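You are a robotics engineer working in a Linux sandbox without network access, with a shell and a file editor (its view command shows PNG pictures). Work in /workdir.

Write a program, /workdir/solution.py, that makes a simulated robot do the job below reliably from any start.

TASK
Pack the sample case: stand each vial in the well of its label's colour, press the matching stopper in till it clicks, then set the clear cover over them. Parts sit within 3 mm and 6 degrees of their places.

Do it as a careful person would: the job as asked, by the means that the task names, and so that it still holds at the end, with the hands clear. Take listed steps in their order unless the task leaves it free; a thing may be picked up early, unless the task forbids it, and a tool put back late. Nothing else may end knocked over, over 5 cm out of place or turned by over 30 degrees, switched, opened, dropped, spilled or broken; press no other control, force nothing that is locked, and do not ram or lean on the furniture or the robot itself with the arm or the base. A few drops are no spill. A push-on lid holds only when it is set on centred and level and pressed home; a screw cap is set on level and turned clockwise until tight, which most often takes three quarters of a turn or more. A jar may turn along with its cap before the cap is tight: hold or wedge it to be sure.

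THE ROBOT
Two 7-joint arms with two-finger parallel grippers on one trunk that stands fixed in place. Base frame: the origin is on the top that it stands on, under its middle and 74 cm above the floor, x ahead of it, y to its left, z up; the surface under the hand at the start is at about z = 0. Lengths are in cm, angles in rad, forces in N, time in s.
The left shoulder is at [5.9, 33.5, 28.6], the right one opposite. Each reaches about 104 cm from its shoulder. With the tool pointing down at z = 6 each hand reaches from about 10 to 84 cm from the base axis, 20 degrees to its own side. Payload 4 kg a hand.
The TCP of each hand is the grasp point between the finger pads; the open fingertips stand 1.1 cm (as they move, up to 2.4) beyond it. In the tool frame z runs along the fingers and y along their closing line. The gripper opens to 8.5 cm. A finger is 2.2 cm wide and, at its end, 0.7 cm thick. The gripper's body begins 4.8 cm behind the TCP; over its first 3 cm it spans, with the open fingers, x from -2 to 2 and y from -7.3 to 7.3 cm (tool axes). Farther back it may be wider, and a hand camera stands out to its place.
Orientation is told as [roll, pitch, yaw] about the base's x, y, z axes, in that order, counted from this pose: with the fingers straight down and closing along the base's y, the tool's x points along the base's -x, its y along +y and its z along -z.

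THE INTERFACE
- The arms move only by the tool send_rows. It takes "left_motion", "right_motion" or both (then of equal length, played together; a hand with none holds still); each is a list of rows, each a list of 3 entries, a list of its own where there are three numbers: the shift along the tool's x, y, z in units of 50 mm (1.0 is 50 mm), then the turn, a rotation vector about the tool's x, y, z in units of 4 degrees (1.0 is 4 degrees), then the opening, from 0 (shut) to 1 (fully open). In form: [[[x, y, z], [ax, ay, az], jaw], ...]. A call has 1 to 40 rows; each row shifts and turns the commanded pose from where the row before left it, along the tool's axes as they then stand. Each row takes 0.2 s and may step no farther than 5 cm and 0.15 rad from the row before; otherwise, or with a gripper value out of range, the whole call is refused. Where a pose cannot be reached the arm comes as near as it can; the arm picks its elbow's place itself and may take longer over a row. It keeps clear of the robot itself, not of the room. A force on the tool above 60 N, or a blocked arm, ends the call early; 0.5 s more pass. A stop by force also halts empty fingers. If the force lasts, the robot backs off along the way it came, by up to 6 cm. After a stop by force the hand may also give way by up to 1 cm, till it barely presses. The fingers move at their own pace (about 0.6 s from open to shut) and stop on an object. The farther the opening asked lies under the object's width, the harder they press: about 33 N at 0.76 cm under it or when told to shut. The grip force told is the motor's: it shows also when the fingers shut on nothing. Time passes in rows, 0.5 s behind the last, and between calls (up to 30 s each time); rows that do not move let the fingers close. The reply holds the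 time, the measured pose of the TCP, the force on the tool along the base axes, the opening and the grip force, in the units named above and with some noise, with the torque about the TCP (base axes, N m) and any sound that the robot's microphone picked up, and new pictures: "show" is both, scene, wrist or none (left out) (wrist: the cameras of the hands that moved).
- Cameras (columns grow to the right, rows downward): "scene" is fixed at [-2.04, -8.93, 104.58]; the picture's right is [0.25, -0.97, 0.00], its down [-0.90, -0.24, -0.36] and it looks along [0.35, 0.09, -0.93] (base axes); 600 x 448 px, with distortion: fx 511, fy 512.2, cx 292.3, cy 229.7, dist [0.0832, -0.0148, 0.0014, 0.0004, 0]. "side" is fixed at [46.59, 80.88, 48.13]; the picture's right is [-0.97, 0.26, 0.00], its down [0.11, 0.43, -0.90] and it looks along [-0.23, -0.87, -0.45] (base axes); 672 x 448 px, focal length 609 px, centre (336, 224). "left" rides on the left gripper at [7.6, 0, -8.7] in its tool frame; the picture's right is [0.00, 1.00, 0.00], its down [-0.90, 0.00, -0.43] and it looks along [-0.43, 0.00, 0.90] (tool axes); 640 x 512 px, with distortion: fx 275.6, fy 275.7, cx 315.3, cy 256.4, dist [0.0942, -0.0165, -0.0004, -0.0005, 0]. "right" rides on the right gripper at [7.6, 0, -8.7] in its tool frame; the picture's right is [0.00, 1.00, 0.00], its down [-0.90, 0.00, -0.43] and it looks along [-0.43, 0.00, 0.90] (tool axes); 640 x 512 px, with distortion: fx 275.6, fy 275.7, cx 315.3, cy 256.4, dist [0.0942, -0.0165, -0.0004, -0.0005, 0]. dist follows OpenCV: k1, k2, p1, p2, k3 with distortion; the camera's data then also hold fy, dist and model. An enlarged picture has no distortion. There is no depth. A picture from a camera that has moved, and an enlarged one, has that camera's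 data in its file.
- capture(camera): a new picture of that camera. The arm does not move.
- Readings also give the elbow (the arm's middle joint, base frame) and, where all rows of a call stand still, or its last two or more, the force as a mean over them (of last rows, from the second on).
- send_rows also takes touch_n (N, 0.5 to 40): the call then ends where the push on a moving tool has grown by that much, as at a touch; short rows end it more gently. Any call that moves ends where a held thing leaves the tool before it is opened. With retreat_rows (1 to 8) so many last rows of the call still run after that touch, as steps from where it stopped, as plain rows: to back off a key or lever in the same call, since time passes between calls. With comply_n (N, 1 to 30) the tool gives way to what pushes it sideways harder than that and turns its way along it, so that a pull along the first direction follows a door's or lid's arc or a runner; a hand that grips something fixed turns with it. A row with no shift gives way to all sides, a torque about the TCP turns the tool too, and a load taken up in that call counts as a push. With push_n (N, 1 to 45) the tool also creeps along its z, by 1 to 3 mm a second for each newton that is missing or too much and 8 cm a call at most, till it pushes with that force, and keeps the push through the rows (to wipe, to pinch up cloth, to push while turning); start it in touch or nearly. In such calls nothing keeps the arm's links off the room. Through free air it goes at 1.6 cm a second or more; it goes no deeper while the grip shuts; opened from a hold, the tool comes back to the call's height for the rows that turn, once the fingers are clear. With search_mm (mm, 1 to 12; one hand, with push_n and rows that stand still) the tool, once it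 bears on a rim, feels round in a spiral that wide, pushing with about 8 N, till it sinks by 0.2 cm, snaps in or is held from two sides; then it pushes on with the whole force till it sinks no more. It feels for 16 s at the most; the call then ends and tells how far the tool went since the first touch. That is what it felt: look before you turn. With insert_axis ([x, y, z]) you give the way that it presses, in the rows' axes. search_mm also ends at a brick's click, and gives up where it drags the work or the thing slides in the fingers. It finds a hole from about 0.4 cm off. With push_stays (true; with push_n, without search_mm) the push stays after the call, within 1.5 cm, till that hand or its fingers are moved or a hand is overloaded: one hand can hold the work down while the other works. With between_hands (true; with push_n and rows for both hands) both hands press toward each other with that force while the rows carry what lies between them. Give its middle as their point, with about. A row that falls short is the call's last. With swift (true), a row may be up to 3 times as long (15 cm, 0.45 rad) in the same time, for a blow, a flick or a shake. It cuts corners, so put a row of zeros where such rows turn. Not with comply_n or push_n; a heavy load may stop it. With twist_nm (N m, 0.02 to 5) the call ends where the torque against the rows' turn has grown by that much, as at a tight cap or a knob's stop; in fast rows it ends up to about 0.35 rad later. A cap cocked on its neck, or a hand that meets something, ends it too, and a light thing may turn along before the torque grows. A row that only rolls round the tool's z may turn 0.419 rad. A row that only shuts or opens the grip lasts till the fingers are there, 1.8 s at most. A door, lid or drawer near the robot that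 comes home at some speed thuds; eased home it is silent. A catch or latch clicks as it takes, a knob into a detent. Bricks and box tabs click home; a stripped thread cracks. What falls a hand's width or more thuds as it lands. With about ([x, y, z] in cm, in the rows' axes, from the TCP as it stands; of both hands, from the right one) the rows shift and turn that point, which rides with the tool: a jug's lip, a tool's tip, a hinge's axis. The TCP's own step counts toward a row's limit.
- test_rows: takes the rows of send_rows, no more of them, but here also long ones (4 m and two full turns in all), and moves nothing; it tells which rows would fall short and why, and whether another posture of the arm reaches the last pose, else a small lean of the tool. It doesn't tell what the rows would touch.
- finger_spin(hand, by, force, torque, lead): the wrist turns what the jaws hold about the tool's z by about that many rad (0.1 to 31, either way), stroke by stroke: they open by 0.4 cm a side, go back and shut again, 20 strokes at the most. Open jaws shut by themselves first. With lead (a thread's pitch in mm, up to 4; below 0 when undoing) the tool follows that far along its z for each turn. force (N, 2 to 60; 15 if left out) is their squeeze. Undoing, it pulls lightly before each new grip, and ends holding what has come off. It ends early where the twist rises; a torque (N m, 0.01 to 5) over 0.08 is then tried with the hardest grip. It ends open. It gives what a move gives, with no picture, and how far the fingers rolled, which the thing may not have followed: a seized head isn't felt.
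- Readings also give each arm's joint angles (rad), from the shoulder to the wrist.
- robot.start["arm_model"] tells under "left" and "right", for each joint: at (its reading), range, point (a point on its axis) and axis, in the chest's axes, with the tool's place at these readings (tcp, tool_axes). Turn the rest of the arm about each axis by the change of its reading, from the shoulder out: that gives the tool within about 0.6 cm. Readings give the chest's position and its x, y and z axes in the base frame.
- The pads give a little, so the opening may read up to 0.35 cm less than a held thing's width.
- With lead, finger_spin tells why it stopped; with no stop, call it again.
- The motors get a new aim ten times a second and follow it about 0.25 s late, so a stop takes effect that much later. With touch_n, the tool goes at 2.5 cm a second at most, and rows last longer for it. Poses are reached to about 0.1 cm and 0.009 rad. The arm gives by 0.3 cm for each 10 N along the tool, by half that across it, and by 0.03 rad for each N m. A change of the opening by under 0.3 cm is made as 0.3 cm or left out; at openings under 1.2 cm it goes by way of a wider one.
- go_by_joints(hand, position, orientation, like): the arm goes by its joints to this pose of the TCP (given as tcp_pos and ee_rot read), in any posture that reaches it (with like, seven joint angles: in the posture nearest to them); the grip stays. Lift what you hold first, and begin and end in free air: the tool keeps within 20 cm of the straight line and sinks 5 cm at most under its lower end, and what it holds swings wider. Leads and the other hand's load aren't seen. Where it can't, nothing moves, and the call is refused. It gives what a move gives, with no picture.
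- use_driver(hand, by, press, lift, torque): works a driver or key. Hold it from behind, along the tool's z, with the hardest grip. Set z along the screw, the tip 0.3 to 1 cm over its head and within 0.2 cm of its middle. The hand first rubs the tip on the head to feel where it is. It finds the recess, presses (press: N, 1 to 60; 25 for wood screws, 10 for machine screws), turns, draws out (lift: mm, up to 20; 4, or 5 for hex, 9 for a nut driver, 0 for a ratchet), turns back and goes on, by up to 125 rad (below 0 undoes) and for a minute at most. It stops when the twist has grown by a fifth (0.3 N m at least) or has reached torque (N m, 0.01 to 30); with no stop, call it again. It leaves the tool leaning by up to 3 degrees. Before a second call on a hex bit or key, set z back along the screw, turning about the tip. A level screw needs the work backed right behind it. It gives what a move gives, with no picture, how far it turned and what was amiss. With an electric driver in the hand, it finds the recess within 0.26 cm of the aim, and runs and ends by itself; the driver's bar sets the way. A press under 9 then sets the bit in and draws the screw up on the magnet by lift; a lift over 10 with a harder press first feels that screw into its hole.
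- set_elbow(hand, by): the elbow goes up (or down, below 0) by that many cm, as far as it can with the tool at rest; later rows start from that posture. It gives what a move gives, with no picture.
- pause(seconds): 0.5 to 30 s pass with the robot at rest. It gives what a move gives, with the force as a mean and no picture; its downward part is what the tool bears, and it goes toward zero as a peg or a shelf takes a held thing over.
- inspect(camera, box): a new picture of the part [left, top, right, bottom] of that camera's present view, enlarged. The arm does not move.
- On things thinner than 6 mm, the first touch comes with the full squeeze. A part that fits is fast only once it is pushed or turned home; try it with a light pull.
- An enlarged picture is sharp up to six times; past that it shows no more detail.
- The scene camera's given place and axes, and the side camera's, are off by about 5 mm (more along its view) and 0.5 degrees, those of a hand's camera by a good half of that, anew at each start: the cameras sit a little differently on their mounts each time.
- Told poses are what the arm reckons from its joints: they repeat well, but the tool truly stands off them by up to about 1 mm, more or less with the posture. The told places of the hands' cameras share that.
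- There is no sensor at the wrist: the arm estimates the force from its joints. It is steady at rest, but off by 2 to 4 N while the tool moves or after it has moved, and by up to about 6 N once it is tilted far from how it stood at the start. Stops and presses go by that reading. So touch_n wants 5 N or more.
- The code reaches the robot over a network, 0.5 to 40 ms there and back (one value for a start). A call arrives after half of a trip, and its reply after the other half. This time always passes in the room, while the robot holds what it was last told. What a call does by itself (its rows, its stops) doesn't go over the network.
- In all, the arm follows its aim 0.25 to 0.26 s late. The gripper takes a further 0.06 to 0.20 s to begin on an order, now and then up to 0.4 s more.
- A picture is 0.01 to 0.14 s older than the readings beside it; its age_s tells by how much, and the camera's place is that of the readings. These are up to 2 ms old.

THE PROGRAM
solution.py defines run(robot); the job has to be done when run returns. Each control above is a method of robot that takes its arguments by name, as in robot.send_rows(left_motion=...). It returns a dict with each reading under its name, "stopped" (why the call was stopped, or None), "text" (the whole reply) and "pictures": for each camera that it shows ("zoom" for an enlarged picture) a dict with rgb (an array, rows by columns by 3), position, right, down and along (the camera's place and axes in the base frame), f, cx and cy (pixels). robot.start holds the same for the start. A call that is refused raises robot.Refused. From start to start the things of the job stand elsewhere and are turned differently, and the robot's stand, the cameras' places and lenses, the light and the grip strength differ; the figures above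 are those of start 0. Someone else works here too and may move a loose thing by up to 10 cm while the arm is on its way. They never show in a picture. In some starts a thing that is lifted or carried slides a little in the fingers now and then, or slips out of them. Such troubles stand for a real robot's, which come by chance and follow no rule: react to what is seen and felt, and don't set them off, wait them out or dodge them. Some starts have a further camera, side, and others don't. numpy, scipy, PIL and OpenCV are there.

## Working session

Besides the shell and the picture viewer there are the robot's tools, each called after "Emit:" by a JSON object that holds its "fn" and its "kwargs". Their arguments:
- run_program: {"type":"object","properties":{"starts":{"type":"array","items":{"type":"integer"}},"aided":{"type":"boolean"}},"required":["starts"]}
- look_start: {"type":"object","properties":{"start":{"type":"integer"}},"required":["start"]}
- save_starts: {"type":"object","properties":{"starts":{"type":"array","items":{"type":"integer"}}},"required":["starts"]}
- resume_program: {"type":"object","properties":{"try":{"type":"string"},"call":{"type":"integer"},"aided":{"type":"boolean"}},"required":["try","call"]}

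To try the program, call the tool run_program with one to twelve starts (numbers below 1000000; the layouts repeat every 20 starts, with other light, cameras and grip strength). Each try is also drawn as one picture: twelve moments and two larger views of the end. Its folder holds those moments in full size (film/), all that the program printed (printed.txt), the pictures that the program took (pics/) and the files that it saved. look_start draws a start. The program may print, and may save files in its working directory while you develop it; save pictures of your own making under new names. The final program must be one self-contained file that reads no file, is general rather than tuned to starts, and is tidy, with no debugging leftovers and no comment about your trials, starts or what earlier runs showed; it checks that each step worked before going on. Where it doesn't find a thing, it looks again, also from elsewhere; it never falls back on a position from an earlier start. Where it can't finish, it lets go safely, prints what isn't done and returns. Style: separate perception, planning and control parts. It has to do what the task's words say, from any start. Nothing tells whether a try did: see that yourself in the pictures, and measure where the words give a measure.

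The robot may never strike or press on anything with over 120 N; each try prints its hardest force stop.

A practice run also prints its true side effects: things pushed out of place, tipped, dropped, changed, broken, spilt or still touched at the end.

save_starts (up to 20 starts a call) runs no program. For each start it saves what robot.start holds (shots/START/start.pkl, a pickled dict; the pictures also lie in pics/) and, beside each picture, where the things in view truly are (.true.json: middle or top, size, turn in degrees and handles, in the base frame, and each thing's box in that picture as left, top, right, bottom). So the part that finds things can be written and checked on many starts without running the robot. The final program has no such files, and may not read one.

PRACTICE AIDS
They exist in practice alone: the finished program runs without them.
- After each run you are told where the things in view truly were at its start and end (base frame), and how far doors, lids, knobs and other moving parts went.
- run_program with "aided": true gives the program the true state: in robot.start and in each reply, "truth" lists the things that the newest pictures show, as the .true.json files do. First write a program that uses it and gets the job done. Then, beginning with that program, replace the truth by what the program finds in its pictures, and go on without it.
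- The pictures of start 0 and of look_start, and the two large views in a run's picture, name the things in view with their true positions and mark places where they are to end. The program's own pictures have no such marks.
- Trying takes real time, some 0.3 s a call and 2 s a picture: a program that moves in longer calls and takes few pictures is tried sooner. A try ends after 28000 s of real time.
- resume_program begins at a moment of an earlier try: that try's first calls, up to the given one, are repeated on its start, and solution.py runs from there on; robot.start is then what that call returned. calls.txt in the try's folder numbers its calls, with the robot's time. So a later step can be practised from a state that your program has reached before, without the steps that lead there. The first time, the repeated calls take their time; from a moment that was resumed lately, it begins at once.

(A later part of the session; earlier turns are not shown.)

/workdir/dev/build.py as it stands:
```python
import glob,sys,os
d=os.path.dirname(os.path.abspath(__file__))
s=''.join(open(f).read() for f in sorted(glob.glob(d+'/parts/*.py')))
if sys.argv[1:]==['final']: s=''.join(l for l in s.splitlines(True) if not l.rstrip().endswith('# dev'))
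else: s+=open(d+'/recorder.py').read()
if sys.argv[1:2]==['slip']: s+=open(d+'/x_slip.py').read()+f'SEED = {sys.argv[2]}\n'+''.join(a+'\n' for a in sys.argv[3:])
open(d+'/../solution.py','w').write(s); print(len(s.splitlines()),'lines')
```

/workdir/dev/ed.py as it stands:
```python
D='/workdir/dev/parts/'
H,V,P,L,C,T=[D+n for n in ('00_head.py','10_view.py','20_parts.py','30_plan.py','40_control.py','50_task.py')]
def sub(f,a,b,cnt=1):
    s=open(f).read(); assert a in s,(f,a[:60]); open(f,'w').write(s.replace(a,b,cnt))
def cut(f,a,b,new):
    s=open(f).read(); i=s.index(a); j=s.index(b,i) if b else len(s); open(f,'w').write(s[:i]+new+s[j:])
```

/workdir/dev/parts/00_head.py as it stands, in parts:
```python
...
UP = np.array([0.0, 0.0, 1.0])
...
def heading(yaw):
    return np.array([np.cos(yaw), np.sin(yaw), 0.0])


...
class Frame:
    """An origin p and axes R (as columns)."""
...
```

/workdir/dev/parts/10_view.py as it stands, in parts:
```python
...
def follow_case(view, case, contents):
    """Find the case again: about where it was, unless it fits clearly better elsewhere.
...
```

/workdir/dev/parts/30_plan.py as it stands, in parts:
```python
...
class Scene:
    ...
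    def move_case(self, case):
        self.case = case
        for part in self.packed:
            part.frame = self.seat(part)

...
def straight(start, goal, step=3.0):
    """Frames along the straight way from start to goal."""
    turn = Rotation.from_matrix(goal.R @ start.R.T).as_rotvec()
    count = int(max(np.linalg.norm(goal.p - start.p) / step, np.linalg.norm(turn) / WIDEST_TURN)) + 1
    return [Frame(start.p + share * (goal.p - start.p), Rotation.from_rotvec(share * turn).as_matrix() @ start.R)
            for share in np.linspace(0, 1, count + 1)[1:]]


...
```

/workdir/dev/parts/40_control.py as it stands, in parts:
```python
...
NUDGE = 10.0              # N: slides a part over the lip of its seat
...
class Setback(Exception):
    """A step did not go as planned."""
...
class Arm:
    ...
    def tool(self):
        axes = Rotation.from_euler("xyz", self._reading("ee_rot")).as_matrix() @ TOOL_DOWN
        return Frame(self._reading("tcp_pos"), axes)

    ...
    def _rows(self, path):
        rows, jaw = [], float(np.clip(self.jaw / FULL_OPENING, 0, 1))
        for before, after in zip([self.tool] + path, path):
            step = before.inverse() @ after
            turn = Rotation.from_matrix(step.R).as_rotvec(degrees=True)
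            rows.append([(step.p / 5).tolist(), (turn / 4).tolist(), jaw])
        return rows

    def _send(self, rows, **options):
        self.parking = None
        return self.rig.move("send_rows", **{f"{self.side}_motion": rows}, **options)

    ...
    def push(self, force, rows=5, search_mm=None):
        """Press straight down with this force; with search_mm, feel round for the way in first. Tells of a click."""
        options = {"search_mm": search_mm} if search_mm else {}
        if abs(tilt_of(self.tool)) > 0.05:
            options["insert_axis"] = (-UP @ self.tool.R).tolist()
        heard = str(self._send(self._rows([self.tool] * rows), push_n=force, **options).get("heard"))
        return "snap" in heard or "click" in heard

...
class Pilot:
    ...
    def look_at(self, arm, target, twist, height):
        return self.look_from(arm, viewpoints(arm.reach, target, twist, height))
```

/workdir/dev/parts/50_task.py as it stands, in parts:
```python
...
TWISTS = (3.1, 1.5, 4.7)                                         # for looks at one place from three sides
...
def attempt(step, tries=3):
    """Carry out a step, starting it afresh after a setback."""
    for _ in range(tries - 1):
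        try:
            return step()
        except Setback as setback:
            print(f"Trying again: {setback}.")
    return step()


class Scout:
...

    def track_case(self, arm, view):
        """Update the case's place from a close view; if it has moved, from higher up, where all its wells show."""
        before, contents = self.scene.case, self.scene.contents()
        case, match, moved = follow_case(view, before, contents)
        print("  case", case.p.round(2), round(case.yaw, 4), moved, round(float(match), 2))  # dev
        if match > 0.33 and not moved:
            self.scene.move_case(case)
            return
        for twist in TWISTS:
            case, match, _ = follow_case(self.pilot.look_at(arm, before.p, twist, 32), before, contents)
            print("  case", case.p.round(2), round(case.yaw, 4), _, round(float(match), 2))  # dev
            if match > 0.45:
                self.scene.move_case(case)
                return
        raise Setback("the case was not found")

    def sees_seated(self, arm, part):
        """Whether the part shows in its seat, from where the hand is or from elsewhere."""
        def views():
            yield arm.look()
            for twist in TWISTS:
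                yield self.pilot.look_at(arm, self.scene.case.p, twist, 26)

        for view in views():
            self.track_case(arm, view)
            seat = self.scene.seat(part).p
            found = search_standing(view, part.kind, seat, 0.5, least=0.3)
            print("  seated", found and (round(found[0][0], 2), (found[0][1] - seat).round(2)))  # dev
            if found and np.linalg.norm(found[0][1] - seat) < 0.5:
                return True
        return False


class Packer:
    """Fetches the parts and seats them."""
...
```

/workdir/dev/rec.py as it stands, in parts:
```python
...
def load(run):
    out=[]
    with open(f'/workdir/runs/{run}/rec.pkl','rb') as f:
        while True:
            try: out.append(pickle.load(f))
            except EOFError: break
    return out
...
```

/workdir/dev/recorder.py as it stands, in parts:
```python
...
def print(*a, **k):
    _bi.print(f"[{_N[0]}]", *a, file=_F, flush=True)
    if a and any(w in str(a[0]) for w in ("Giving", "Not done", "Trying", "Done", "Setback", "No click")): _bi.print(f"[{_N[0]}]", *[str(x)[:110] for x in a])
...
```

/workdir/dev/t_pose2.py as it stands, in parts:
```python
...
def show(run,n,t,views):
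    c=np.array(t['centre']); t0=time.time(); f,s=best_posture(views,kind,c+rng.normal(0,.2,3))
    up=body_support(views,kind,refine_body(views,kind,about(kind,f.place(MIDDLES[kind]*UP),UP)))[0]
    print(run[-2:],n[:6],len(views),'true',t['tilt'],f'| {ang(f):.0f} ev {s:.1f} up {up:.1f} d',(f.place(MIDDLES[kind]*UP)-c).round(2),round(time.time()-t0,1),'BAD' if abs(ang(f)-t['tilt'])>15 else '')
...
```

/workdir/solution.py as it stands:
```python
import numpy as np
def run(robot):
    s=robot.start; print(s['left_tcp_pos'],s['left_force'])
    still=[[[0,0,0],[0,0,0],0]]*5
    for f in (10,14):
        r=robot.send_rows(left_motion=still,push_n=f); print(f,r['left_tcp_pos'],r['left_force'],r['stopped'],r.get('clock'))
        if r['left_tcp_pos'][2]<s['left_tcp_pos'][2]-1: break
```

```bash
cd /workdir/dev; python3 - <<'E'
from ed import *
cut(T,"    def track_case(self, arm, view):","    def sees_seated(",'''    def track_case(self, arm, view):
        """Update the case's place from a close view; if it has moved, from higher up, where all its wells show."""
        before, contents = self.scene.case, self.scene.contents()
        higher = (self.pilot.look_at(arm, before.p, twist, 32) for twist in TWISTS)
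        for look in chain([view], higher):
            case, match, moved = follow_case(look, before, contents)
            print("  case", case.p.round(2), round(case.yaw, 4), moved, round(float(match), 2))  # dev
            if match > 0.4 and not (moved and look is view):
                self.scene.move_case(case)
                return
        raise Setback("the case was not found")

''')
E
cat > x_shove.py <<'E'

# ---- practice only: aim some vials beside their wells, and shove the case with a held vial
_line_up = Packer.line_up
_n = [0]
def _off(self, arm):
    pose = _line_up(self, arm); _n[0] += 1
    rng = np.random.default_rng(_n[0] + int(abs(self.rig.robot.start['left_tcp_pos'][0] * 1000)))
    if _n[0] % 3 == 0 or _n[0] in (10, 11):
        d = rng.uniform(0.15, 0.4) * heading(rng.uniform(0, 7)); print("OFF", d); pose = Frame(pose.p + d, pose.R)
    return pose
Packer.line_up = _off
_let_go = Packer.let_go
def _shove(self, arm):
    if arm.load.kind == "vial" and len(self.scene.packed) in (2, 5):
        rng = np.random.default_rng(_n[0] + int(abs(self.rig.robot.start['left_tcp_pos'][1] * 1000)))
        d = rng.uniform(0.7, 1.6) * heading(rng.uniform(0, 7)); print("SHOVE", d)
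        arm._send(arm._rows(straight(arm.tool, Frame(arm.tool.p + d + 0.1 * UP, arm.tool.R), 0.2)))
    _let_go(arm)
Packer.let_go = _shove
E
python3 build.py; cat x_shove.py >> ../solution.py; sed -n '/def is_packed/,/return packed/p' parts/50_task.py
```

```text
2164 lines
    def is_packed(self, arm, part):
        """Whether a part that has left the hand is in its seat; a stopper is pressed home there if need be."""
        scene = self.scene
        if np.linalg.norm(part.frame.p - scene.seat(part).p) > 1.5:
            return False
        scene.packed.append(part)
        scene.move_case(scene.case)
        packed = attempt(lambda: self.scout.sees_seated(arm, part))
        if packed and part.kind == "stopper" and not part.clicked:
            packed = attempt(lambda: self.press_from_above(arm, part))
        if not packed:
            scene.packed.remove(part)
        return packed
```

Emit:
{"fn": "run_program", "kwargs": {"starts": [57,44,46,60], "aided": true}}

```text
start 57: the program ran to its end; ended at 565 s after 384 calls; force stops 0; side effects: none; picture: runs/022_start57/film.png
truly, at the start (base frame, cm): sample case middle [34.6, -4.2, 1.6], turned -40.0 degrees; black vial middle [42.0, 28.7, 3.2], turned 130.0 degrees; yellow vial middle [49.9, 29.7, 3.2], turned -137.0 degrees; green vial middle [50.3, 23.4, 3.2], turned -123.0 degrees; red vial middle [36.7, 21.7, 3.2], turned 40.0 degrees; purple vial middle [47.9, 12.8, 3.2], turned -49.0 degrees; orange vial middle [39.1, 15.7, 3.2], turned -113.0 degrees; white vial middle [50.4, 34.5, 3.2], turned -31.0 degrees; blue vial middle [37.8, 34.2, 3.2], turned -108.0 degrees; case cover middle [46.2, -38.2, 5.0], turned -94.0 degrees; black stopper middle [12.5, -42.2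, 1.0], turned -24.0 degrees; yellow stopper middle [35.8, -45.9, 1.4], turned -94.0 degrees; green stopper middle [36.2, -28.4, 1.4], turned 50.0 degrees; red stopper middle [36.6, -34.7, 1.4], turned -94.0 degrees; purple stopper middle [17.3, -19.3, 1.0], turned 0.0 degrees; orange stopper middle [15.0, -28.7, 1.0], turned -71.0 degrees
truly, at the end (base frame, cm): sample case middle [34.3, -3.7, 1.6], turned -36.0 degrees; black vial middle [30.1, 2.2, 4.0], turned 34.0 degrees; yellow vial middle [33.8, -0.5, 4.0], turned -158.0 degrees; green vial middle [37.5, -3.1, 4.0], turned 149.0 degrees; red vial middle [41.2, -5.9, 4.0], turned -59.0 degrees; purple vial middle [27.4, -1.6, 4.0], turned -68.0 degrees; orange vial middle [31.1, -4.3, 4.0], turned -139.0 degrees; white vial middle [34.8, -7.0, 4.0], turned -16.0 degrees; blue vial middle [38.6, -9.6, 4.0], turned -17.0 degrees; case cover middle [34.3, -3.7, 5.8], turned -36.0 degrees; black stopper middle [30.1, 2.2, 6.9], turned -44.0 degrees; yellow stopper middle [33.8, -0.5, 6.9], turned -124.0 degrees; green stopper middle [37.5, -3.1, 6.9], turned 150.0 degrees; red stopper middle [41.2, -5.9, 6.9], turned -76.0 degrees; purple stopper middle [27.4, -1.6, 6.9], turned 12.0 degrees; orange stopper middle [31.1, -4.3, 6.9], turned -91.0 degrees
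[384] Done: the case is packed and covered.
real 568 calls 384

start 44: the program ran to its end; ended at 555 s after 378 calls; force stops 0; side effects: none; picture: runs/022_start44/film.png
truly, at the start (base frame, cm): sample case middle [29.4, 2.4, 1.6], turned -170.0 degrees; black vial middle [46.2, 23.6, 3.2], turned 104.0 degrees; yellow vial middle [36.3, 41.8, 3.2], turned 174.0 degrees; green vial middle [38.2, 36.1, 3.2], turned -28.0 degrees; red vial middle [48.5, 28.4, 3.2], turned 68.0 degrees; purple vial middle [31.4, 26.0, 3.2], turned -14.0 degrees; orange vial middle [49.9, 34.2, 3.2], turned -161.0 degrees; white vial middle [42.6, 29.7, 3.2], turned 35.0 degrees; blue vial middle [37.8, 26.0, 3.2], turned 115.0 degrees; case cover middle [42.5, -22.5, 5.0], turned -90.0 degrees; black stopper middle [14.8, -30.9, 1.0], turned -61.0 degrees; yellow stopper middle [32.1, -31.9, 1.4], turned -80.0 degrees; green stopper middle [51.9, -13.8, 1.0], turned 1.0 degrees; red stopper middle [33.7, -12.2, 1.4], turned -154.0 degrees; purple stopper middle [14.9, -13.9, 1.0], turned 94.0 degrees; orange stopper middle [29.0, -15.8, 1.4], turned 38.0 degrees
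truly, at the end (base frame, cm): sample case middle [31.0, 2.9, 1.6], turned -165.0 degrees; black vial middle [38.3, 2.4, 4.0], turned -54.0 degrees; yellow vial middle [33.8, 1.3, 4.0], turned 103.0 degrees; green vial middle [29.4, 0.1, 4.0], turned -68.0 degrees; red vial middle [24.9, -1.0, 4.0], turned 103.0 degrees; purple vial middle [37.1, 7.0, 4.0], turned -69.0 degrees; orange vial middle [32.7, 5.8, 4.0], turned 78.0 degrees; white vial middle [28.2, 4.5, 4.0], turned 20.0 degrees; blue vial middle [23.8, 3.4, 4.0], turned -179.0 degrees; case cover middle [31.1, 2.9, 5.8], turned 15.0 degrees; black stopper middle [38.3, 2.4, 6.9], turned 178.0 degrees; yellow stopper middle [33.8, 1.3, 6.9], turned -51.0 degrees; green stopper middle [29.4, 0.1, 6.9], turned 39.0 degrees; red stopper middle [24.9, -1.0, 6.9], turned -123.0 degrees; purple stopper middle [37.1, 7.0, 6.9], turned -136.0 degrees; orange stopper middle [32.7, 5.8, 6.9], turned 59.0 degrees
[378] Done: the case is packed and covered.
real 554 calls 378

start 46: the program ran to its end; ended at 554 s after 384 calls; force stops 0; side effects: none; picture: runs/022_start46/film.png
truly, at the start (base frame, cm): sample case middle [32.3, -2.9, 1.6], turned 14.0 degrees; black vial middle [46.3, 11.8, 3.2], turned 94.0 degrees; yellow vial middle [34.9, 11.8, 3.2], turned 94.0 degrees; green vial middle [44.1, 21.0, 3.2], turned -6.0 degrees; red vial middle [35.2, 18.7, 3.2], turned -174.0 degrees; purple vial middle [31.3, 18.3, 3.2], turned -6.0 degrees; orange vial middle [46.1, 16.1, 3.2], turned 107.0 degrees; white vial middle [39.7, 21.0, 3.2], turned -32.0 degrees; blue vial middle [33.9, 33.6, 3.2], turned 171.0 degrees; case cover middle [47.2, -35.8, 5.0], turned 87.0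 degrees; black stopper middle [27.9, -45.8, 1.4], turned -112.0 degrees; yellow stopper middle [35.1, -42.2, 1.4], turned -91.0 degrees; green stopper middle [35.7, -22.7, 1.4], turned 70.0 degrees; red stopper middle [35.2, -29.2, 1.4], turned 104.0 degrees; purple stopper middle [16.6, -18.6, 1.0], turned 99.0 degrees; orange stopper middle [18.9, -27.3, 1.0], turned 52.0 degrees
truly, at the end (base frame, cm): sample case middle [32.3, -1.2, 1.6], turned 8.0 degrees; black vial middle [25.2, 0.1, 4.0], turned 155.0 degrees; yellow vial middle [29.8, 0.8, 4.0], turned 129.0 degrees; green vial middle [34.2, 1.3, 4.0], turned -118.0 degrees; red vial middle [38.9, 2.1, 4.0], turned 64.0 degrees; purple vial middle [25.8, -4.6, 4.0], turned 114.0 degrees; orange vial middle [30.4, -3.9, 4.0], turned 157.0 degrees; white vial middle [34.9, -3.2, 4.0], turned -66.0 degrees; blue vial middle [39.5, -2.5, 4.0], turned 41.0 degrees; case cover middle [32.3, -1.2, 5.8], turned -172.0 degrees; black stopper middle [25.2, 0.1, 6.9], turned -42.0 degrees; yellow stopper middle [29.8, 0.8, 6.9], turned -122.0 degrees; green stopper middle [34.2, 1.3, 6.9], turned 100.0 degrees; red stopper middle [38.9, 2.1, 6.9], turned 155.0 degrees; purple stopper middle [25.8, -4.6, 6.9], turned 98.0 degrees; orange stopper middle [30.4, -3.9, 6.9], turned 72.0 degrees
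[384] Done: the case is packed and covered.
real 549 calls 384

start 60: the program ran to its end; ended at 529 s after 401 calls; force stops 0; side effects: none; picture: runs/022_start60/film.png
truly, at the start (base frame, cm): sample case middle [33.8, -6.0, 1.6], turned -174.0 degrees; black vial middle [42.1, 24.4, 3.2], turned 72.0 degrees; yellow vial middle [41.8, 12.2, 3.2], turned 24.0 degrees; green vial middle [47.0, 23.6, 3.2], turned 104.0 degrees; red vial middle [42.3, 32.2, 3.2], turned -86.0 degrees; purple vial middle [44.4, 17.5, 3.2], turned 176.0 degrees; orange vial middle [35.4, 20.2, 3.2], turned 179.0 degrees; white vial middle [36.4, 14.6, 3.2], turned -95.0 degrees; blue vial middle [31.9, 12.7, 3.2], turned 98.0 degrees; case cover middle [44.7, -33.4, 5.0], turned -103.0 degrees; black stopper middle [16.1, -24.2, 1.0], turned 129.0 degrees; yellow stopper middle [31.5, -41.2, 1.4], turned -140.0 degrees; green stopper middle [35.8, -22.7, 1.4], turned -12.0 degrees; red stopper middle [47.4, -18.9, 1.0], turned 72.0 degrees; purple stopper middle [18.8, -33.9, 1.0], turned 26.0 degrees; orange stopper middle [29.0, -32.9, 1.4], turned 39.0 degrees
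truly, at the end (base frame, cm): sample case middle [33.8, -6.0, 1.6], turned -172.0 degrees; black vial middle [41.0, -7.4, 4.0], turned 4.0 degrees; yellow vial middle [36.4, -7.9, 4.0], turned 5.0 degrees; green vial middle [31.9, -8.6, 4.0], turned 82.0 degrees; red vial middle [27.3, -9.3, 4.0], turned -146.0 degrees; purple vial middle [40.3, -2.8, 4.0], turned 47.0 degrees; orange vial middle [35.8, -3.4, 4.0], turned 128.0 degrees; white vial middle [31.2, -4.1, 4.0], turned -142.0 degrees; blue vial middle [26.7, -4.7, 4.0], turned 121.0 degrees; case cover middle [33.8, -5.9, 5.8], turned 8.0 degrees; black stopper middle [41.0, -7.4, 6.9], turned 29.0 degrees; yellow stopper middle [36.4, -7.9, 6.9], turned -50.0 degrees; green stopper middle [31.9, -8.6, 6.9], turned 18.0 degrees; red stopper middle [27.3, -9.3, 6.9], turned 41.0 degrees; purple stopper middle [40.3, -2.8, 6.9], turned -45.0 degrees; orange stopper middle [35.8, -3.4, 6.9], turned 70.0 degrees
[401] Done: the case is packed and covered.
real 549 calls 401
```

```bash
cd /workdir; for r in runs/022*; do echo $r; grep -E "OFF|SHOVE|search|True|touch \[.*(1\.|2\.|0\.[4-9])[0-9]* *\] \[|No click" $r/log.txt | sed -e 's/  */ /g; s/\(\.[0-9][0-9]\)[0-9]*/\1/g' | cut -c1-44 | paste - - - - | cut -c1-190; done
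```

```text
runs/022_start44
[94] OFF [-0.13 -0.37 0. ]	[95] touch [0.01 0.02 2.06] [2.6, 2.6, 1.3]	[96] search [ 0.05 -0.01 2.05] [1.0, 4.7, 11	[102] SHOVE [0.55 0.73 0. ]
[106] case [29.78 2.97 0. ] 0.20 True 0.86	[109] case [29.81 2.86 0. ] 0.20 True 0.85	[138] OFF [ 0.28 -0.17 0. ]	[139] touch [ 0.04 -0. 2.01] [3.4, 0.6, 1.3]
[140] search [ 0.05 -0.03 2.01] [2.4, 2.1, 8	[162] SHOVE [ 1.49 -0.06 0. ]	[166] case [30.94 2.96 0. ] 0.24 True 0.78	[169] case [31. 2.95 0. ] 0.24 True 0.79
[181] OFF [0.17 0.14 0. ]	[197] OFF [-0.02 -0.19 0. ]	[198] touch [0.01 0.01 1.91] [2.3, 0.6, 0.9]	[199] search [0.02 0.05 0.28] [2.5, 3.2, 2.0
[216] OFF [0.19 0.29 0. ]	[217] touch [0.09 0.12 0.8 ] [0.1, -0.8, 1.3	[218] search [-0.27 -0.15 0.14] [0.0, -0.7, 	[235] OFF [0.17 0.12 0. ]
[236] touch [0.13 0.01 0.75] [-1.0, -1.3, 0.	[237] search [-0.45 -0.05 0.14] [0.6, -1.5, 	[292] OFF [ 0.25 -0.23 0. ]	[293] touch [ 0.02 -0.1 0.78] [2.3, -1.1, 1.
[294] search [-0.25 0.24 0.04] [2.3, 0.6, 3.	[351] OFF [-0.25 -0.06 0. ]	[352] touch [ 0.02 -0.04 0.85] [3.3, 0.1, 2.	[353] search [0.41 0.07 0.21] [1.3, 0.6, 3.5
runs/022_start46
[94] OFF [0.17 0.18 0. ]	[95] SHOVE [-0.46 1.26 0. ]	[99] case [32.15 -2.11 0. ] 0.16 True 0.95	[103] case [32.16 -2.07 0. ] 0.16 True 0.94
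[147] OFF [ 0.32 -0.03 0. ]	[148] touch [-0.06 -0.02 1.99] [-0.3, 0.2, 1	[149] search [-0.15 -0.02 1.9 ] [-2.4, 2.1, 	[155] SHOVE [0.13 1.16 0. ]
[159] case [32.24 -1.24 0. ] 0.14 True 0.91	[162] case [32.2 -1.27 0. ] 0.14 True 0.89	[190] OFF [ 0.34 -0.10 0. ]	[191] touch [-0.06 -0.01 2.02] [-0.9, 1.0, 0
[192] search [-0.18 0.01 0.78] [-1.0, 0.3, 2	[197] OFF [ 0.33 -0.18 0. ]	[198] touch [ 0.02 -0.01 2.04] [0.6, 0.3, 1.	[199] search [ 0.03 -0.04 2.03] [-0.3, 1.7, 
[204] OFF [0.32 0.07 0. ]	[205] touch [0.05 0. 2.06] [1.6, 0.2, 1.8]	[206] search [-0.26 0.02 0.06] [0.5, -0.7, 2	[223] OFF [-0.18 -0.14 0. ]
[242] touch [-0.03 0.06 0.59] [1.1, 1.0, 2.4	[243] search [ 0.44 -0.01 -0.01] [0.7, 0.2, 	[279] OFF [-0.19 -0.26 0. ]	[280] touch [-0.02 0. 0.72] [1.6, -0.2, 2.5]
[281] search [0.31 0.15 0.07] [-0.3, -0.1, 1	[337] OFF [-0.02 0.36 0. ]	[338] touch [0.07 0. 0.79] [0.4, -0.4, 3.2]	[339] search [ 0.08 -0.42 0.13] [-0.1, 0.1, 
runs/022_start57
[95] OFF [-0.24 0.18 0. ]	[96] touch [-0.03 -0.03 2.07] [-0.6, 1.4, 1.	[97] search [-0.01 -0.05 2.06] [-1.4, 2.1, 9	[103] SHOVE [0.78 0.24 0. ]
[107] case [34.99 -4.16 0. ] -0.66 True 0.96	[141] OFF [-0.12 0.18 0. ]	[158] SHOVE [-1.25 0.44 0. ]	[162] case [34.25 -3.8 0. ] -0.62 True 0.93
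[165] case [34.26 -3.82 0. ] -0.62 True 0.9	[193] OFF [-0.02 -0.28 0. ]	[194] touch [0.12 0.05 1.92] [0.5, 0.2, 1.4]	[195] search [0.08 0.07 1.86] [0.2, 4.4, 10.
[200] OFF [-0.02 -0.17 0. ]	[218] OFF [-0.06 0.28 0. ]	[219] touch [0.06 0.08 0.74] [1.8, 0.1, 1.5]	[220] search [-0.05 -0.29 0.07] [1.7, 0.1, 0
[237] OFF [-0.26 0.00 0. ]	[238] touch [0.04 0.02 0.8 ] [1.7, -1.0, -0.	[239] search [0.33 0.15 0.13] [0.6, -0.2, 3.	[297] OFF [ 0.39 -0.03 0. ]
[298] touch [0.06 0.02 0.77] [2.9, -0.1, 2.3	[299] search [-0.34 0.48 0.18] [0.4, 0.9, 3.	[357] OFF [-0.21 -0.24 0. ]	[358] touch [-0.03 -0.1 0.89] [-0.4, 0.3, 2.
[359] search [0.38 0.13 0.27] [-0.1, 1.0, 3.			
runs/022_start60
[91] OFF [ 0.25 -0.05 0. ]	[92] touch [-0.04 -0.02 1.91] [-1.3, 0.7, 1.	[93] search [-0.1 -0.08 1.87] [-4.0, 2.8, 9.	[99] SHOVE [0.89 0.25 0. ]
[103] case [34.29 -6.01 0. ] 0.12 True 0.89	[106] case [34.25 -5.98 0. ] 0.12 True 0.91	[137] OFF [0.16 0.14 0. ]	[138] touch [0.02 0.04 2.04] [1.0, 1.7, 0.8]
[139] search [ 0.05 -0.01 2.02] [-0.7, 2.7, 	[161] SHOVE [-0.90 -0.10 0. ]	[165] case [29.25 -6.67 0. ] 0.14 True 0.78	[168] case [33.84 -6.04 0. ] 0.14 True 0.87
[180] OFF [-0.24 -0.00 0. ]	[196] OFF [ 0.02 -0.31 0. ]	[197] touch [0.04 0.1 1.92] [-0.7, 2.2, 0.2]	[198] search [0.04 0.1 1.32] [0.4, 3.3, 0.3]
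[203] OFF [-0.18 -0.18 0. ]	[221] OFF [ 0.23 -0.09 0. ]	[222] touch [0.07 0.02 0.8 ] [0.4, 0.6, 2.2]	[223] search [-0.29 -0.02 0.12] [-1.0, 1.0, 
[274] OFF [-0.14 0.27 0. ]	[275] touch [0.08 0.01 0.8 ] [1.5, 0.9, 0.7]	[276] search [ 0.04 -0.35 0.12] [0.7, 0.6, 0	[358] OFF [-0.26 -0.00 0. ]
[359] touch [ 0.03 -0.02 0.8 ] [1.3, 2.2, 0.	[360] search [0.39 0.03 0.11] [-0.1, 1.4, 0.		
```

```bash
cd /workdir/dev; python3 - <<'E'
from ed import *
sub(T,'''    except Setback as setback:
        print(f"Giving up: {setback}.")
''','''    except Exception as trouble:          # whatever it is, the hands have to let go and move clear
        print(f"Giving up: {trouble!r}.")
''')
E
cp -r parts parts_v7; python3 build.py final; cd ..; awk 'length>120' solution.py | wc -l; grep -n -i -E "dev|note\(|truth|open\(|pickle" solution.py; grep -n "print(" solution.py; python3 -c "
import solution; print('ok')"; rm -rf __pycache__
```

```text
2095 lines
0
1348:    def note(self, view):
1710:            search.note(view)
1639:            print(f"Trying again: {setback}.")
1985:            print(f"No click was heard from the {part}, though it was pressed hard.")
2072:            print(f"Setback: {setback}.")
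2084:        print(f"Not done: {', '.join(undone)}." if undone else "Done: the case is packed and covered.")
2094:        print(f"Giving up: {trouble!r}.")
ok
```

Emit:
{"fn": "run_program", "kwargs": {"starts": [100,101,102,103,104,105,106,107,108,109]}}

```text
start 100: the program ran to its end; ended at 469 s after 369 calls; force stops 0; side effects: none; picture: runs/023_start100/film.png
truly, at the start (base frame, cm): sample case middle [33.8, -6.0, 1.6], turned -174.0 degrees; black vial middle [42.1, 24.4, 3.2], turned 72.0 degrees; yellow vial middle [41.8, 12.2, 3.2], turned 24.0 degrees; green vial middle [47.0, 23.6, 3.2], turned 104.0 degrees; red vial middle [42.3, 32.2, 3.2], turned -86.0 degrees; purple vial middle [44.4, 17.5, 3.2], turned 176.0 degrees; orange vial middle [35.4, 20.2, 3.2], turned 179.0 degrees; white vial middle [36.4, 14.7, 3.2], turned -95.0 degrees; blue vial middle [31.9, 12.7, 3.2], turned 98.0 degrees; case cover middle [44.8, -33.4, 5.0], turned -103.0 degrees; black stopper middle [16.1, -24.2, 1.0], turned 129.0 degrees; yellow stopper middle [31.5, -41.2, 1.4], turned -140.0 degrees; green stopper middle [35.8, -22.7, 1.4], turned -12.0 degrees; red stopper middle [47.4, -18.9, 1.0], turned 73.0 degrees; purple stopper middle [18.8, -33.9, 1.0], turned 26.0 degrees; orange stopper middle [29.0, -32.9, 1.4], turned 39.0 degrees
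truly, at the end (base frame, cm): sample case middle [33.8, -6.0, 1.6], turned -174.0 degrees; black vial middle [40.9, -7.5, 4.0], turned 3.0 degrees; yellow vial middle [36.4, -7.9, 4.0], turned -6.0 degrees; green vial middle [31.7, -8.4, 4.0], turned 144.0 degrees; red vial middle [27.2, -9.0, 4.0], turned -135.0 degrees; purple vial middle [40.4, -3.0, 4.0], turned 26.0 degrees; orange vial middle [35.8, -3.4, 4.0], turned 129.0 degrees; white vial middle [31.3, -3.9, 4.0], turned -134.0 degrees; blue vial middle [26.6, -4.5, 4.0], turned 109.0 degrees; case cover middle [33.8, -6.0, 5.8], turned 6.0 degrees; black stopper middle [40.9, -7.5, 6.9], turned 80.0 degrees; yellow stopper middle [36.4, -7.9, 6.9], turned -50.0 degrees; green stopper middle [31.7, -8.4, 6.9], turned 58.0 degrees; red stopper middle [27.2, -9.0, 6.9], turned 41.0 degrees; purple stopper middle [40.4, -3.0, 6.9], turned -94.0 degrees; orange stopper middle [35.8, -3.4, 6.9], turned 79.0 degrees
Done: the case is packed and covered.

start 101: the program ran to its end; ended at 602 s after 423 calls; force stops 0; side effects: none; picture: runs/023_start101/film.png
truly, at the start (base frame, cm): sample case middle [30.3, -12.7, 1.6], turned 29.0 degrees; black vial middle [42.7, 5.9, 3.2], turned 64.0 degrees; yellow vial middle [36.5, 10.3, 3.2], turned 25.0 degrees; green vial middle [48.9, 5.4, 3.2], turned 69.0 degrees; red vial middle [38.3, 23.9, 3.2], turned -83.0 degrees; purple vial middle [44.5, 17.2, 3.2], turned 121.0 degrees; orange vial middle [38.1, 3.4, 3.2], turned 41.0 degrees; white vial middle [50.7, 17.7, 3.2], turned 162.0 degrees; blue vial middle [38.2, 18.1, 3.2], turned 103.0 degrees; case cover middle [44.1, -42.7, 5.0], turned -85.0 degrees; black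 stopper middle [12.0, -41.6, 1.0], turned -165.0 degrees; yellow stopper middle [34.9, -55.0, 1.4], turned 80.0 degrees; green stopper middle [32.0, -33.9, 1.4], turned -21.0 degrees; red stopper middle [35.1, -28.4, 1.0], turned 14.0 degrees; purple stopper middle [28.8, -29.4, 1.0], turned 171.0 degrees; orange stopper middle [20.7, -55.5, 1.0], turned -156.0 degrees
truly, at the end (base frame, cm): sample case middle [30.3, -12.7, 1.6], turned 29.0 degrees; black vial middle [23.2, -14.0, 4.0], turned 86.0 degrees; yellow vial middle [27.2, -11.8, 4.0], turned 65.0 degrees; green vial middle [31.2, -9.5, 4.0], turned 49.0 degrees; red vial middle [35.2, -7.3, 4.0], turned 107.0 degrees; purple vial middle [25.4, -18.0, 4.0], turned 81.0 degrees; orange vial middle [29.4, -15.8, 4.0], turned 21.0 degrees; white vial middle [33.5, -13.6, 4.0], turned 121.0 degrees; blue vial middle [37.5, -11.3, 4.0], turned 63.0 degrees; case cover middle [30.2, -12.7, 5.8], turned 29.0 degrees; black stopper middle [23.2, -14.0, 6.9], turned -55.0 degrees; yellow stopper middle [27.2, -11.8, 6.9], turned 170.0 degrees; green stopper middle [31.2, -9.5, 6.9], turned -41.0 degrees; red stopper middle [35.2, -7.3, 6.9], turned 146.0 degrees; purple stopper middle [25.4, -18.0, 6.9], turned -109.0 degrees; orange stopper middle [29.4, -15.8, 6.9], turned 13.0 degrees
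Setback: the red stopper is not where it was.
Setback: the left arm found no way.
Done: the case is packed and covered.

start 102: the program ran to its end; ended at 483 s after 343 calls; force stops 0; side effects: none; picture: runs/023_start102/film.png
truly, at the start (base frame, cm): sample case middle [31.2, -4.1, 1.6], turned -61.0 degrees; black vial middle [45.0, 25.7, 3.2], turned -126.0 degrees; yellow vial middle [39.0, 25.2, 3.2], turned -27.0 degrees; green vial middle [37.2, 13.6, 3.2], turned -68.0 degrees; red vial middle [33.7, 32.1, 3.2], turned -100.0 degrees; purple vial middle [37.8, 18.8, 3.2], turned -41.0 degrees; orange vial middle [48.6, 21.2, 3.2], turned 102.0 degrees; white vial middle [47.7, 31.0, 3.2], turned 39.0 degrees; blue vial middle [32.8, 14.9, 3.2], turned -96.0 degrees; case cover middle [42.5, -32.5, 5.0], turned -90.0 degrees; black stopper middle [28.7, -37.2, 1.4], turned 77.0 degrees; yellow stopper middle [34.9, -43.8, 1.4], turned 178.0 degrees; green stopper middle [33.5, -21.0, 1.4], turned 11.0 degrees; red stopper middle [32.7, -29.7, 1.4], turned -90.0 degrees; purple stopper middle [17.3, -23.5, 1.0], turned 26.0 degrees; orange stopper middle [9.2, -40.7, 1.0], turned -111.0 degrees
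truly, at the end (base frame, cm): sample case middle [31.2, -4.1, 1.6], turned -62.0 degrees; black vial middle [30.0, 3.1, 4.0], turned 124.0 degrees; yellow vial middle [32.2, -0.9, 4.0], turned -127.0 degrees; green vial middle [34.4, -4.9, 4.0], turned -89.0 degrees; red vial middle [36.6, -9.1, 4.0], turned -160.0 degrees; purple vial middle [25.9, 0.8, 4.0], turned -112.0 degrees; orange vial middle [28.2, -3.2, 4.0], turned 127.0 degrees; white vial middle [30.4, -7.2, 4.0], turned 69.0 degrees; blue vial middle [32.5, -11.3, 4.0], turned -36.0 degrees; case cover middle [31.2, -4.1, 5.8], turned -62.0 degrees; black stopper middle [30.0, 3.1, 6.9], turned -13.0 degrees; yellow stopper middle [32.2, -0.9, 6.9], turned -111.0 degrees; green stopper middle [34.4, -4.9, 6.9], turned 131.0 degrees; red stopper middle [36.6, -9.1, 6.9], turned 10.0 degrees; purple stopper middle [25.9, 0.8, 6.9], turned 37.0 degrees; orange stopper middle [28.2, -3.2, 6.9], turned -80.0 degrees
Done: the case is packed and covered.

start 103: the program ran to its end; ended at 519 s after 372 calls; force stops 0; side effects: none; picture: runs/023_start103/film.png
truly, at the start (base frame, cm): sample case middle [27.4, -4.4, 1.6], turned 53.0 degrees; black vial middle [38.9, 35.0, 3.2], turned -54.0 degrees; yellow vial middle [51.3, 25.8, 3.2], turned 167.0 degrees; green vial middle [38.6, 15.8, 3.2], turned -85.0 degrees; red vial middle [47.9, 16.3, 3.2], turned -137.0 degrees; purple vial middle [33.3, 12.2, 3.2], turned -6.0 degrees; orange vial middle [43.6, 11.8, 3.2], turned 10.0 degrees; white vial middle [37.4, 25.9, 3.2], turned 7.0 degrees; blue vial middle [49.0, 32.4, 3.2], turned -70.0 degrees; case cover middle [44.1, -31.5, 5.0], turned -86.0 degrees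; black stopper middle [26.8, -40.9, 1.4], turned 42.0 degrees; yellow stopper middle [36.0, -39.7, 1.4], turned 129.0 degrees; green stopper middle [33.7, -23.9, 1.4], turned -86.0 degrees; red stopper middle [34.1, -29.5, 1.4], turned -86.0 degrees; purple stopper middle [26.0, -27.3, 1.4], turned -62.0 degrees; orange stopper middle [12.1, -21.0, 1.0], turned 29.0 degrees
truly, at the end (base frame, cm): sample case middle [27.4, -4.3, 1.6], turned 53.0 degrees; black vial middle [21.5, -8.4, 4.0], turned -34.0 degrees; yellow vial middle [24.2, -4.8, 4.0], turned 156.0 degrees; green vial middle [27.0, -1.2, 4.0], turned -175.0 degrees; red vial middle [29.8, 2.5, 4.0], turned -178.0 degrees; purple vial middle [25.1, -11.2, 4.0], turned 133.0 degrees; orange vial middle [27.9, -7.6, 4.0], turned -30.0 degrees; white vial middle [30.7, -3.9, 4.0], turned -113.0 degrees; blue vial middle [33.4, -0.2, 4.0], turned 150.0 degrees; case cover middle [27.4, -4.3, 5.8], turned 53.0 degrees; black stopper middle [21.5, -8.4, 6.9], turned 79.0 degrees; yellow stopper middle [24.2, -4.8, 6.9], turned 138.0 degrees; green stopper middle [27.0, -1.2, 6.9], turned -136.0 degrees; red stopper middle [29.8, 2.5, 6.9], turned -175.0 degrees; purple stopper middle [25.1, -11.2, 6.9], turned 18.0 degrees; orange stopper middle [27.9, -7.6, 6.9], turned 99.0 degrees
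Setback: the black stopper is not where it was.
Done: the case is packed and covered.

start 104: the program ran to its end; ended at 464 s after 343 calls; force stops 0; side effects: none; picture: runs/023_start104/film.png
truly, at the start (base frame, cm): sample case middle [29.4, 2.4, 1.6], turned -170.0 degrees; black vial middle [46.2, 23.6, 3.2], turned 104.0 degrees; yellow vial middle [36.3, 41.8, 3.2], turned 174.0 degrees; green vial middle [38.2, 36.1, 3.2], turned -28.0 degrees; red vial middle [48.5, 28.4, 3.2], turned 68.0 degrees; purple vial middle [31.4, 26.0, 3.2], turned -14.0 degrees; orange vial middle [49.9, 34.2, 3.2], turned -161.0 degrees; white vial middle [42.6, 29.7, 3.2], turned 35.0 degrees; blue vial middle [37.8, 26.0, 3.2], turned 115.0 degrees; case cover middle [42.5, -22.5, 5.0], turned -90.0 degrees; black stopper middle [14.8, -30.9, 1.0], turned -61.0 degrees; yellow stopper middle [32.1, -31.9, 1.4], turned -80.0 degrees; green stopper middle [51.9, -13.8, 1.0], turned 1.0 degrees; red stopper middle [33.7, -12.2, 1.4], turned -154.0 degrees; purple stopper middle [14.9, -13.9, 1.0], turned 94.0 degrees; orange stopper middle [29.0, -15.8, 1.4], turned 38.0 degrees
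truly, at the end (base frame, cm): sample case middle [29.4, 2.5, 1.6], turned -170.0 degrees; black vial middle [36.6, 1.3, 4.0], turned -55.0 degrees; yellow vial middle [32.1, 0.7, 4.0], turned 74.0 degrees; green vial middle [27.5, -0.1, 4.0], turned -57.0 degrees; red vial middle [23.0, -0.9, 4.0], turned 89.0 degrees; purple vial middle [35.8, 6.0, 4.0], turned -75.0 degrees; orange vial middle [31.3, 5.2, 4.0], turned 126.0 degrees; white vial middle [26.8, 4.3, 4.0], turned -15.0 degrees; blue vial middle [22.3, 3.5, 4.0], turned 175.0 degrees; case cover middle [29.3, 2.6, 5.8], turned 10.0 degrees; black stopper middle [36.6, 1.3, 6.9], turned 168.0 degrees; yellow stopper middle [32.1, 0.7, 6.9], turned -20.0 degrees; green stopper middle [27.5, -0.1, 6.9], turned 40.0 degrees; red stopper middle [23.0, -0.9, 6.9], turned -124.0 degrees; purple stopper middle [35.8, 6.0, 6.9], turned -136.0 degrees; orange stopper middle [31.3, 5.2, 6.9], turned 57.0 degrees
Done: the case is packed and covered.

start 105: the program ran to its end; ended at 501 s after 355 calls; force stops 0; side effects: none; picture: runs/023_start105/film.png
truly, at the start (base frame, cm): sample case middle [34.1, -1.6, 1.6], turned -176.0 degrees; black vial middle [41.0, 24.0, 3.2], turned 123.0 degrees; yellow vial middle [27.5, 28.6, 3.2], turned -88.0 degrees; green vial middle [37.6, 35.1, 3.2], turned 2.0 degrees; red vial middle [29.9, 36.6, 3.2], turned -173.0 degrees; purple vial middle [30.7, 17.2, 3.2], turned -5.0 degrees; orange vial middle [36.4, 26.7, 3.2], turned -73.0 degrees; white vial middle [41.6, 16.2, 3.2], turned -141.0 degrees; blue vial middle [42.3, 32.0, 3.2], turned -25.0 degrees; case cover middle [39.6, -32.1, 5.0], turned -85.0 degrees; black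 stopper middle [25.2, -38.6, 1.4], turned -99.0 degrees; yellow stopper middle [30.5, -41.3, 1.4], turned -85.0 degrees; green stopper middle [29.1, -24.5, 1.4], turned -85.0 degrees; red stopper middle [29.6, -30.1, 1.4], turned -85.0 degrees; purple stopper middle [11.7, -20.7, 1.0], turned -121.0 degrees; orange stopper middle [23.5, -45.2, 1.4], turned 31.0 degrees
truly, at the end (base frame, cm): sample case middle [34.2, -1.5, 1.6], turned -176.0 degrees; black vial middle [41.2, -3.3, 4.0], turned 63.0 degrees; yellow vial middle [36.7, -3.6, 4.0], turned -138.0 degrees; green vial middle [32.1, -4.0, 4.0], turned -38.0 degrees; red vial middle [27.4, -4.4, 4.0], turned 167.0 degrees; purple vial middle [40.9, 1.2, 4.0], turned -84.0 degrees; orange vial middle [36.3, 1.0, 4.0], turned -132.0 degrees; white vial middle [31.7, 0.6, 4.0], turned 159.0 degrees; blue vial middle [27.1, 0.2, 4.0], turned 16.0 degrees; case cover middle [34.1, -1.5, 5.8], turned 4.0 degrees; black stopper middle [41.2, -3.3, 6.9], turned 71.0 degrees; yellow stopper middle [36.7, -3.6, 6.9], turned 163.0 degrees; green stopper middle [32.1, -4.0, 6.9], turned -36.0 degrees; red stopper middle [27.4, -4.4, 6.9], turned 95.0 degrees; purple stopper middle [40.9, 1.2, 6.9], turned 159.0 degrees; orange stopper middle [36.3, 1.0, 6.9], turned 92.0 degrees
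Done: the case is packed and covered.

start 106: the program ran to its end; ended at 491 s after 354 calls; force stops 0; side effects: none; picture: runs/023_start106/film.png
truly, at the start (base frame, cm): sample case middle [32.3, -2.9, 1.6], turned 14.0 degrees; black vial middle [46.3, 11.8, 3.2], turned 94.0 degrees; yellow vial middle [34.9, 11.8, 3.2], turned 94.0 degrees; green vial middle [44.1, 21.0, 3.2], turned -6.0 degrees; red vial middle [35.2, 18.7, 3.2], turned -174.0 degrees; purple vial middle [31.3, 18.3, 3.2], turned -6.0 degrees; orange vial middle [46.1, 16.1, 3.2], turned 107.0 degrees; white vial middle [39.7, 21.0, 3.2], turned -32.0 degrees; blue vial middle [33.9, 33.6, 3.2], turned 171.0 degrees; case cover middle [47.2, -35.8, 5.0], turned 87.0 degrees; black stopper middle [27.9, -45.8, 1.4], turned -112.0 degrees; yellow stopper middle [35.1, -42.2, 1.4], turned -91.0 degrees; green stopper middle [35.7, -22.7, 1.4], turned 70.0 degrees; red stopper middle [35.2, -29.2, 1.4], turned 104.0 degrees; purple stopper middle [16.6, -18.6, 1.0], turned 99.0 degrees; orange stopper middle [18.9, -27.3, 1.0], turned 52.0 degrees
truly, at the end (base frame, cm): sample case middle [32.3, -2.8, 1.6], turned 14.0 degrees; black vial middle [25.1, -2.2, 4.0], turned 144.0 degrees; yellow vial middle [29.5, -1.1, 4.0], turned 134.0 degrees; green vial middle [34.0, 0.0, 4.0], turned -176.0 degrees; red vial middle [38.5, 1.1, 4.0], turned 66.0 degrees; purple vial middle [26.2, -6.8, 4.0], turned 111.0 degrees; orange vial middle [30.7, -5.6, 4.0], turned 157.0 degrees; white vial middle [35.1, -4.5, 4.0], turned -63.0 degrees; blue vial middle [39.6, -3.4, 4.0], turned 20.0 degrees; case cover middle [32.3, -2.8, 5.8], turned -166.0 degrees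; black stopper middle [25.1, -2.2, 6.9], turned -41.0 degrees; yellow stopper middle [29.5, -1.1, 6.9], turned -111.0 degrees; green stopper middle [34.0, 0.0, 6.9], turned 92.0 degrees; red stopper middle [38.5, 1.1, 6.9], turned -46.0 degrees; purple stopper middle [26.2, -6.8, 6.9], turned 98.0 degrees; orange stopper middle [30.7, -5.6, 6.9], turned 72.0 degrees
Done: the case is packed and covered.

start 107: the program ran to its end; ended at 483 s after 354 calls; force stops 0; side effects: none; picture: runs/023_start107/film.png
truly, at the start (base frame, cm): sample case middle [38.7, 2.9, 1.6], turned -28.0 degrees; black vial middle [43.9, 23.4, 3.2], turned 133.0 degrees; yellow vial middle [45.5, 33.3, 3.2], turned -53.0 degrees; green vial middle [39.2, 33.1, 3.2], turned -105.0 degrees; red vial middle [33.2, 39.9, 3.2], turned 99.0 degrees; purple vial middle [31.0, 44.8, 3.2], turned -53.0 degrees; orange vial middle [33.7, 32.2, 3.2], turned -41.0 degrees; white vial middle [33.1, 27.2, 3.2], turned 172.0 degrees; blue vial middle [38.0, 25.5, 3.2], turned 99.0 degrees; case cover middle [42.5, -22.5, 5.0], turned -90.0 degrees; black stopper middle [25.6, -10.6, 1.4], turned 176.0 degrees; yellow stopper middle [33.8, -31.8, 1.4], turned -128.0 degrees; green stopper middle [51.5, -16.3, 1.0], turned 168.0 degrees; red stopper middle [34.4, -21.1, 1.4], turned 116.0 degrees; purple stopper middle [17.7, -13.5, 1.0], turned -151.0 degrees; orange stopper middle [16.0, -19.8, 1.0], turned -90.0 degrees
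truly, at the end (base frame, cm): sample case middle [38.7, 2.9, 1.6], turned -28.0 degrees; black vial middle [33.8, 8.2, 4.0], turned 53.0 degrees; yellow vial middle [37.8, 6.0, 4.0], turned -93.0 degrees; green vial middle [41.9, 3.9, 4.0], turned -115.0 degrees; red vial middle [46.0, 1.6, 4.0], turned -111.0 degrees; purple vial middle [31.6, 4.1, 4.0], turned -123.0 degrees; orange vial middle [35.6, 1.9, 4.0], turned -31.0 degrees; white vial middle [39.7, -0.2, 4.0], turned 141.0 degrees; blue vial middle [43.7, -2.4, 4.0], turned 159.0 degrees; case cover middle [38.7, 2.9, 5.8], turned -28.0 degrees; black stopper middle [33.8, 8.2, 6.9], turned 148.0 degrees; yellow stopper middle [37.8, 6.0, 6.9], turned -178.0 degrees; green stopper middle [41.9, 3.9, 6.9], turned -166.0 degrees; red stopper middle [46.0, 1.6, 6.9], turned -54.0 degrees; purple stopper middle [31.6, 4.1, 6.9], turned -151.0 degrees; orange stopper middle [35.6, 1.9, 6.9], turned -31.0 degrees
Done: the case is packed and covered.

start 108: the program ran to its end; ended at 477 s after 347 calls; force stops 0; side effects: none; picture: runs/023_start108/film.png
truly, at the start (base frame, cm): sample case middle [40.4, -1.2, 1.6], turned -18.0 degrees; black vial middle [50.9, 33.9, 3.2], turned 93.0 degrees; yellow vial middle [32.1, 20.9, 3.2], turned -61.0 degrees; green vial middle [38.3, 21.8, 3.2], turned 76.0 degrees; red vial middle [48.5, 30.1, 3.2], turned -95.0 degrees; purple vial middle [46.8, 15.8, 3.2], turned 75.0 degrees; orange vial middle [44.1, 30.4, 3.2], turned 121.0 degrees; white vial middle [43.9, 22.4, 3.2], turned 77.0 degrees; blue vial middle [38.6, 36.7, 3.2], turned 100.0 degrees; case cover middle [42.5, -32.5, 5.0], turned -90.0 degrees; black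 stopper middle [27.9, -47.1, 1.0], turned -82.0 degrees; yellow stopper middle [32.7, -42.2, 1.4], turned 22.0 degrees; green stopper middle [32.7, -24.1, 1.4], turned -90.0 degrees; red stopper middle [32.7, -29.7, 1.4], turned -90.0 degrees; purple stopper middle [25.7, -18.0, 1.0], turned -4.0 degrees; orange stopper middle [19.2, -38.8, 1.0], turned -177.0 degrees
truly, at the end (base frame, cm): sample case middle [40.4, -1.2, 1.6], turned -18.0 degrees; black vial middle [34.5, 3.1, 4.0], turned 113.0 degrees; yellow vial middle [39.0, 1.7, 4.0], turned -121.0 degrees; green vial middle [43.3, 0.2, 4.0], turned 27.0 degrees; red vial middle [47.7, -1.2, 4.0], turned 125.0 degrees; purple vial middle [33.2, -1.2, 4.0], turned 136.0 degrees; orange vial middle [37.5, -2.7, 4.0], turned 91.0 degrees; white vial middle [41.9, -4.2, 4.0], turned 47.0 degrees; blue vial middle [46.3, -5.6, 4.0], turned -70.0 degrees; case cover middle [40.4, -1.2, 5.8], turned -18.0 degrees; black stopper middle [34.5, 3.1, 6.9], turned -57.0 degrees; yellow stopper middle [39.0, 1.7, 6.9], turned 92.0 degrees; green stopper middle [43.3, 0.2, 6.9], turned -159.0 degrees; red stopper middle [47.7, -1.2, 6.9], turned 111.0 degrees; purple stopper middle [33.2, -1.2, 6.9], turned 16.0 degrees; orange stopper middle [37.5, -2.7, 6.9], turned -127.0 degrees
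Done: the case is packed and covered.

start 109: the program ran to its end; ended at 492 s after 354 calls; force stops 0; side effects: none; picture: runs/023_start109/film.png
truly, at the start (base frame, cm): sample case middle [32.3, -17.0, 1.6], turned 179.0 degrees; black vial middle [44.6, 7.4, 3.2], turned 68.0 degrees; yellow vial middle [37.9, 17.0, 3.2], turned -113.0 degrees; green vial middle [31.7, 3.2, 3.2], turned 179.0 degrees; red vial middle [29.8, 11.1, 3.2], turned -152.0 degrees; purple vial middle [27.3, -1.4, 3.2], turned 33.0 degrees; orange vial middle [45.5, 15.4, 3.2], turned 7.0 degrees; white vial middle [45.6, 20.0, 3.2], turned -9.0 degrees; blue vial middle [35.9, 12.7, 3.2], turned -2.0 degrees; case cover middle [40.9, -48.2, 5.0], turned -89.0 degrees; black stopper middle [7.0, -54.4, 1.0], turned -61.0 degrees; yellow stopper middle [32.3, -57.0, 1.4], turned -73.0 degrees; green stopper middle [30.3, -36.6, 1.4], turned -177.0 degrees; red stopper middle [31.1, -45.5, 1.4], turned -89.0 degrees; purple stopper middle [23.6, -57.7, 1.4], turned 69.0 degrees; orange stopper middle [3.2, -43.3, 1.0], turned -23.0 degrees
truly, at the end (base frame, cm): sample case middle [32.4, -17.0, 1.6], turned 178.0 degrees; black vial middle [39.3, -19.5, 4.0], turned -92.0 degrees; yellow vial middle [34.7, -19.4, 4.0], turned -153.0 degrees; green vial middle [30.1, -19.2, 4.0], turned -81.0 degrees; red vial middle [25.5, -19.1, 4.0], turned -42.0 degrees; purple vial middle [39.5, -14.9, 4.0], turned -127.0 degrees; orange vial middle [34.8, -14.8, 4.0], turned -83.0 degrees; white vial middle [30.2, -14.7, 4.0], turned 22.0 degrees; blue vial middle [25.6, -14.5, 4.0], turned -61.0 degrees; case cover middle [32.5, -17.0, 5.8], turned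 -1.0 degrees; black stopper middle [39.3, -19.5, 6.9], turned -171.0 degrees; yellow stopper middle [34.7, -19.4, 6.9], turned -24.0 degrees; green stopper middle [30.1, -19.2, 6.9], turned -87.0 degrees; red stopper middle [25.5, -19.1, 6.9], turned 92.0 degrees; purple stopper middle [39.5, -14.9, 6.9], turned 80.0 degrees; orange stopper middle [34.8, -14.8, 6.9], turned 38.0 degrees
Done: the case is packed and covered.
```

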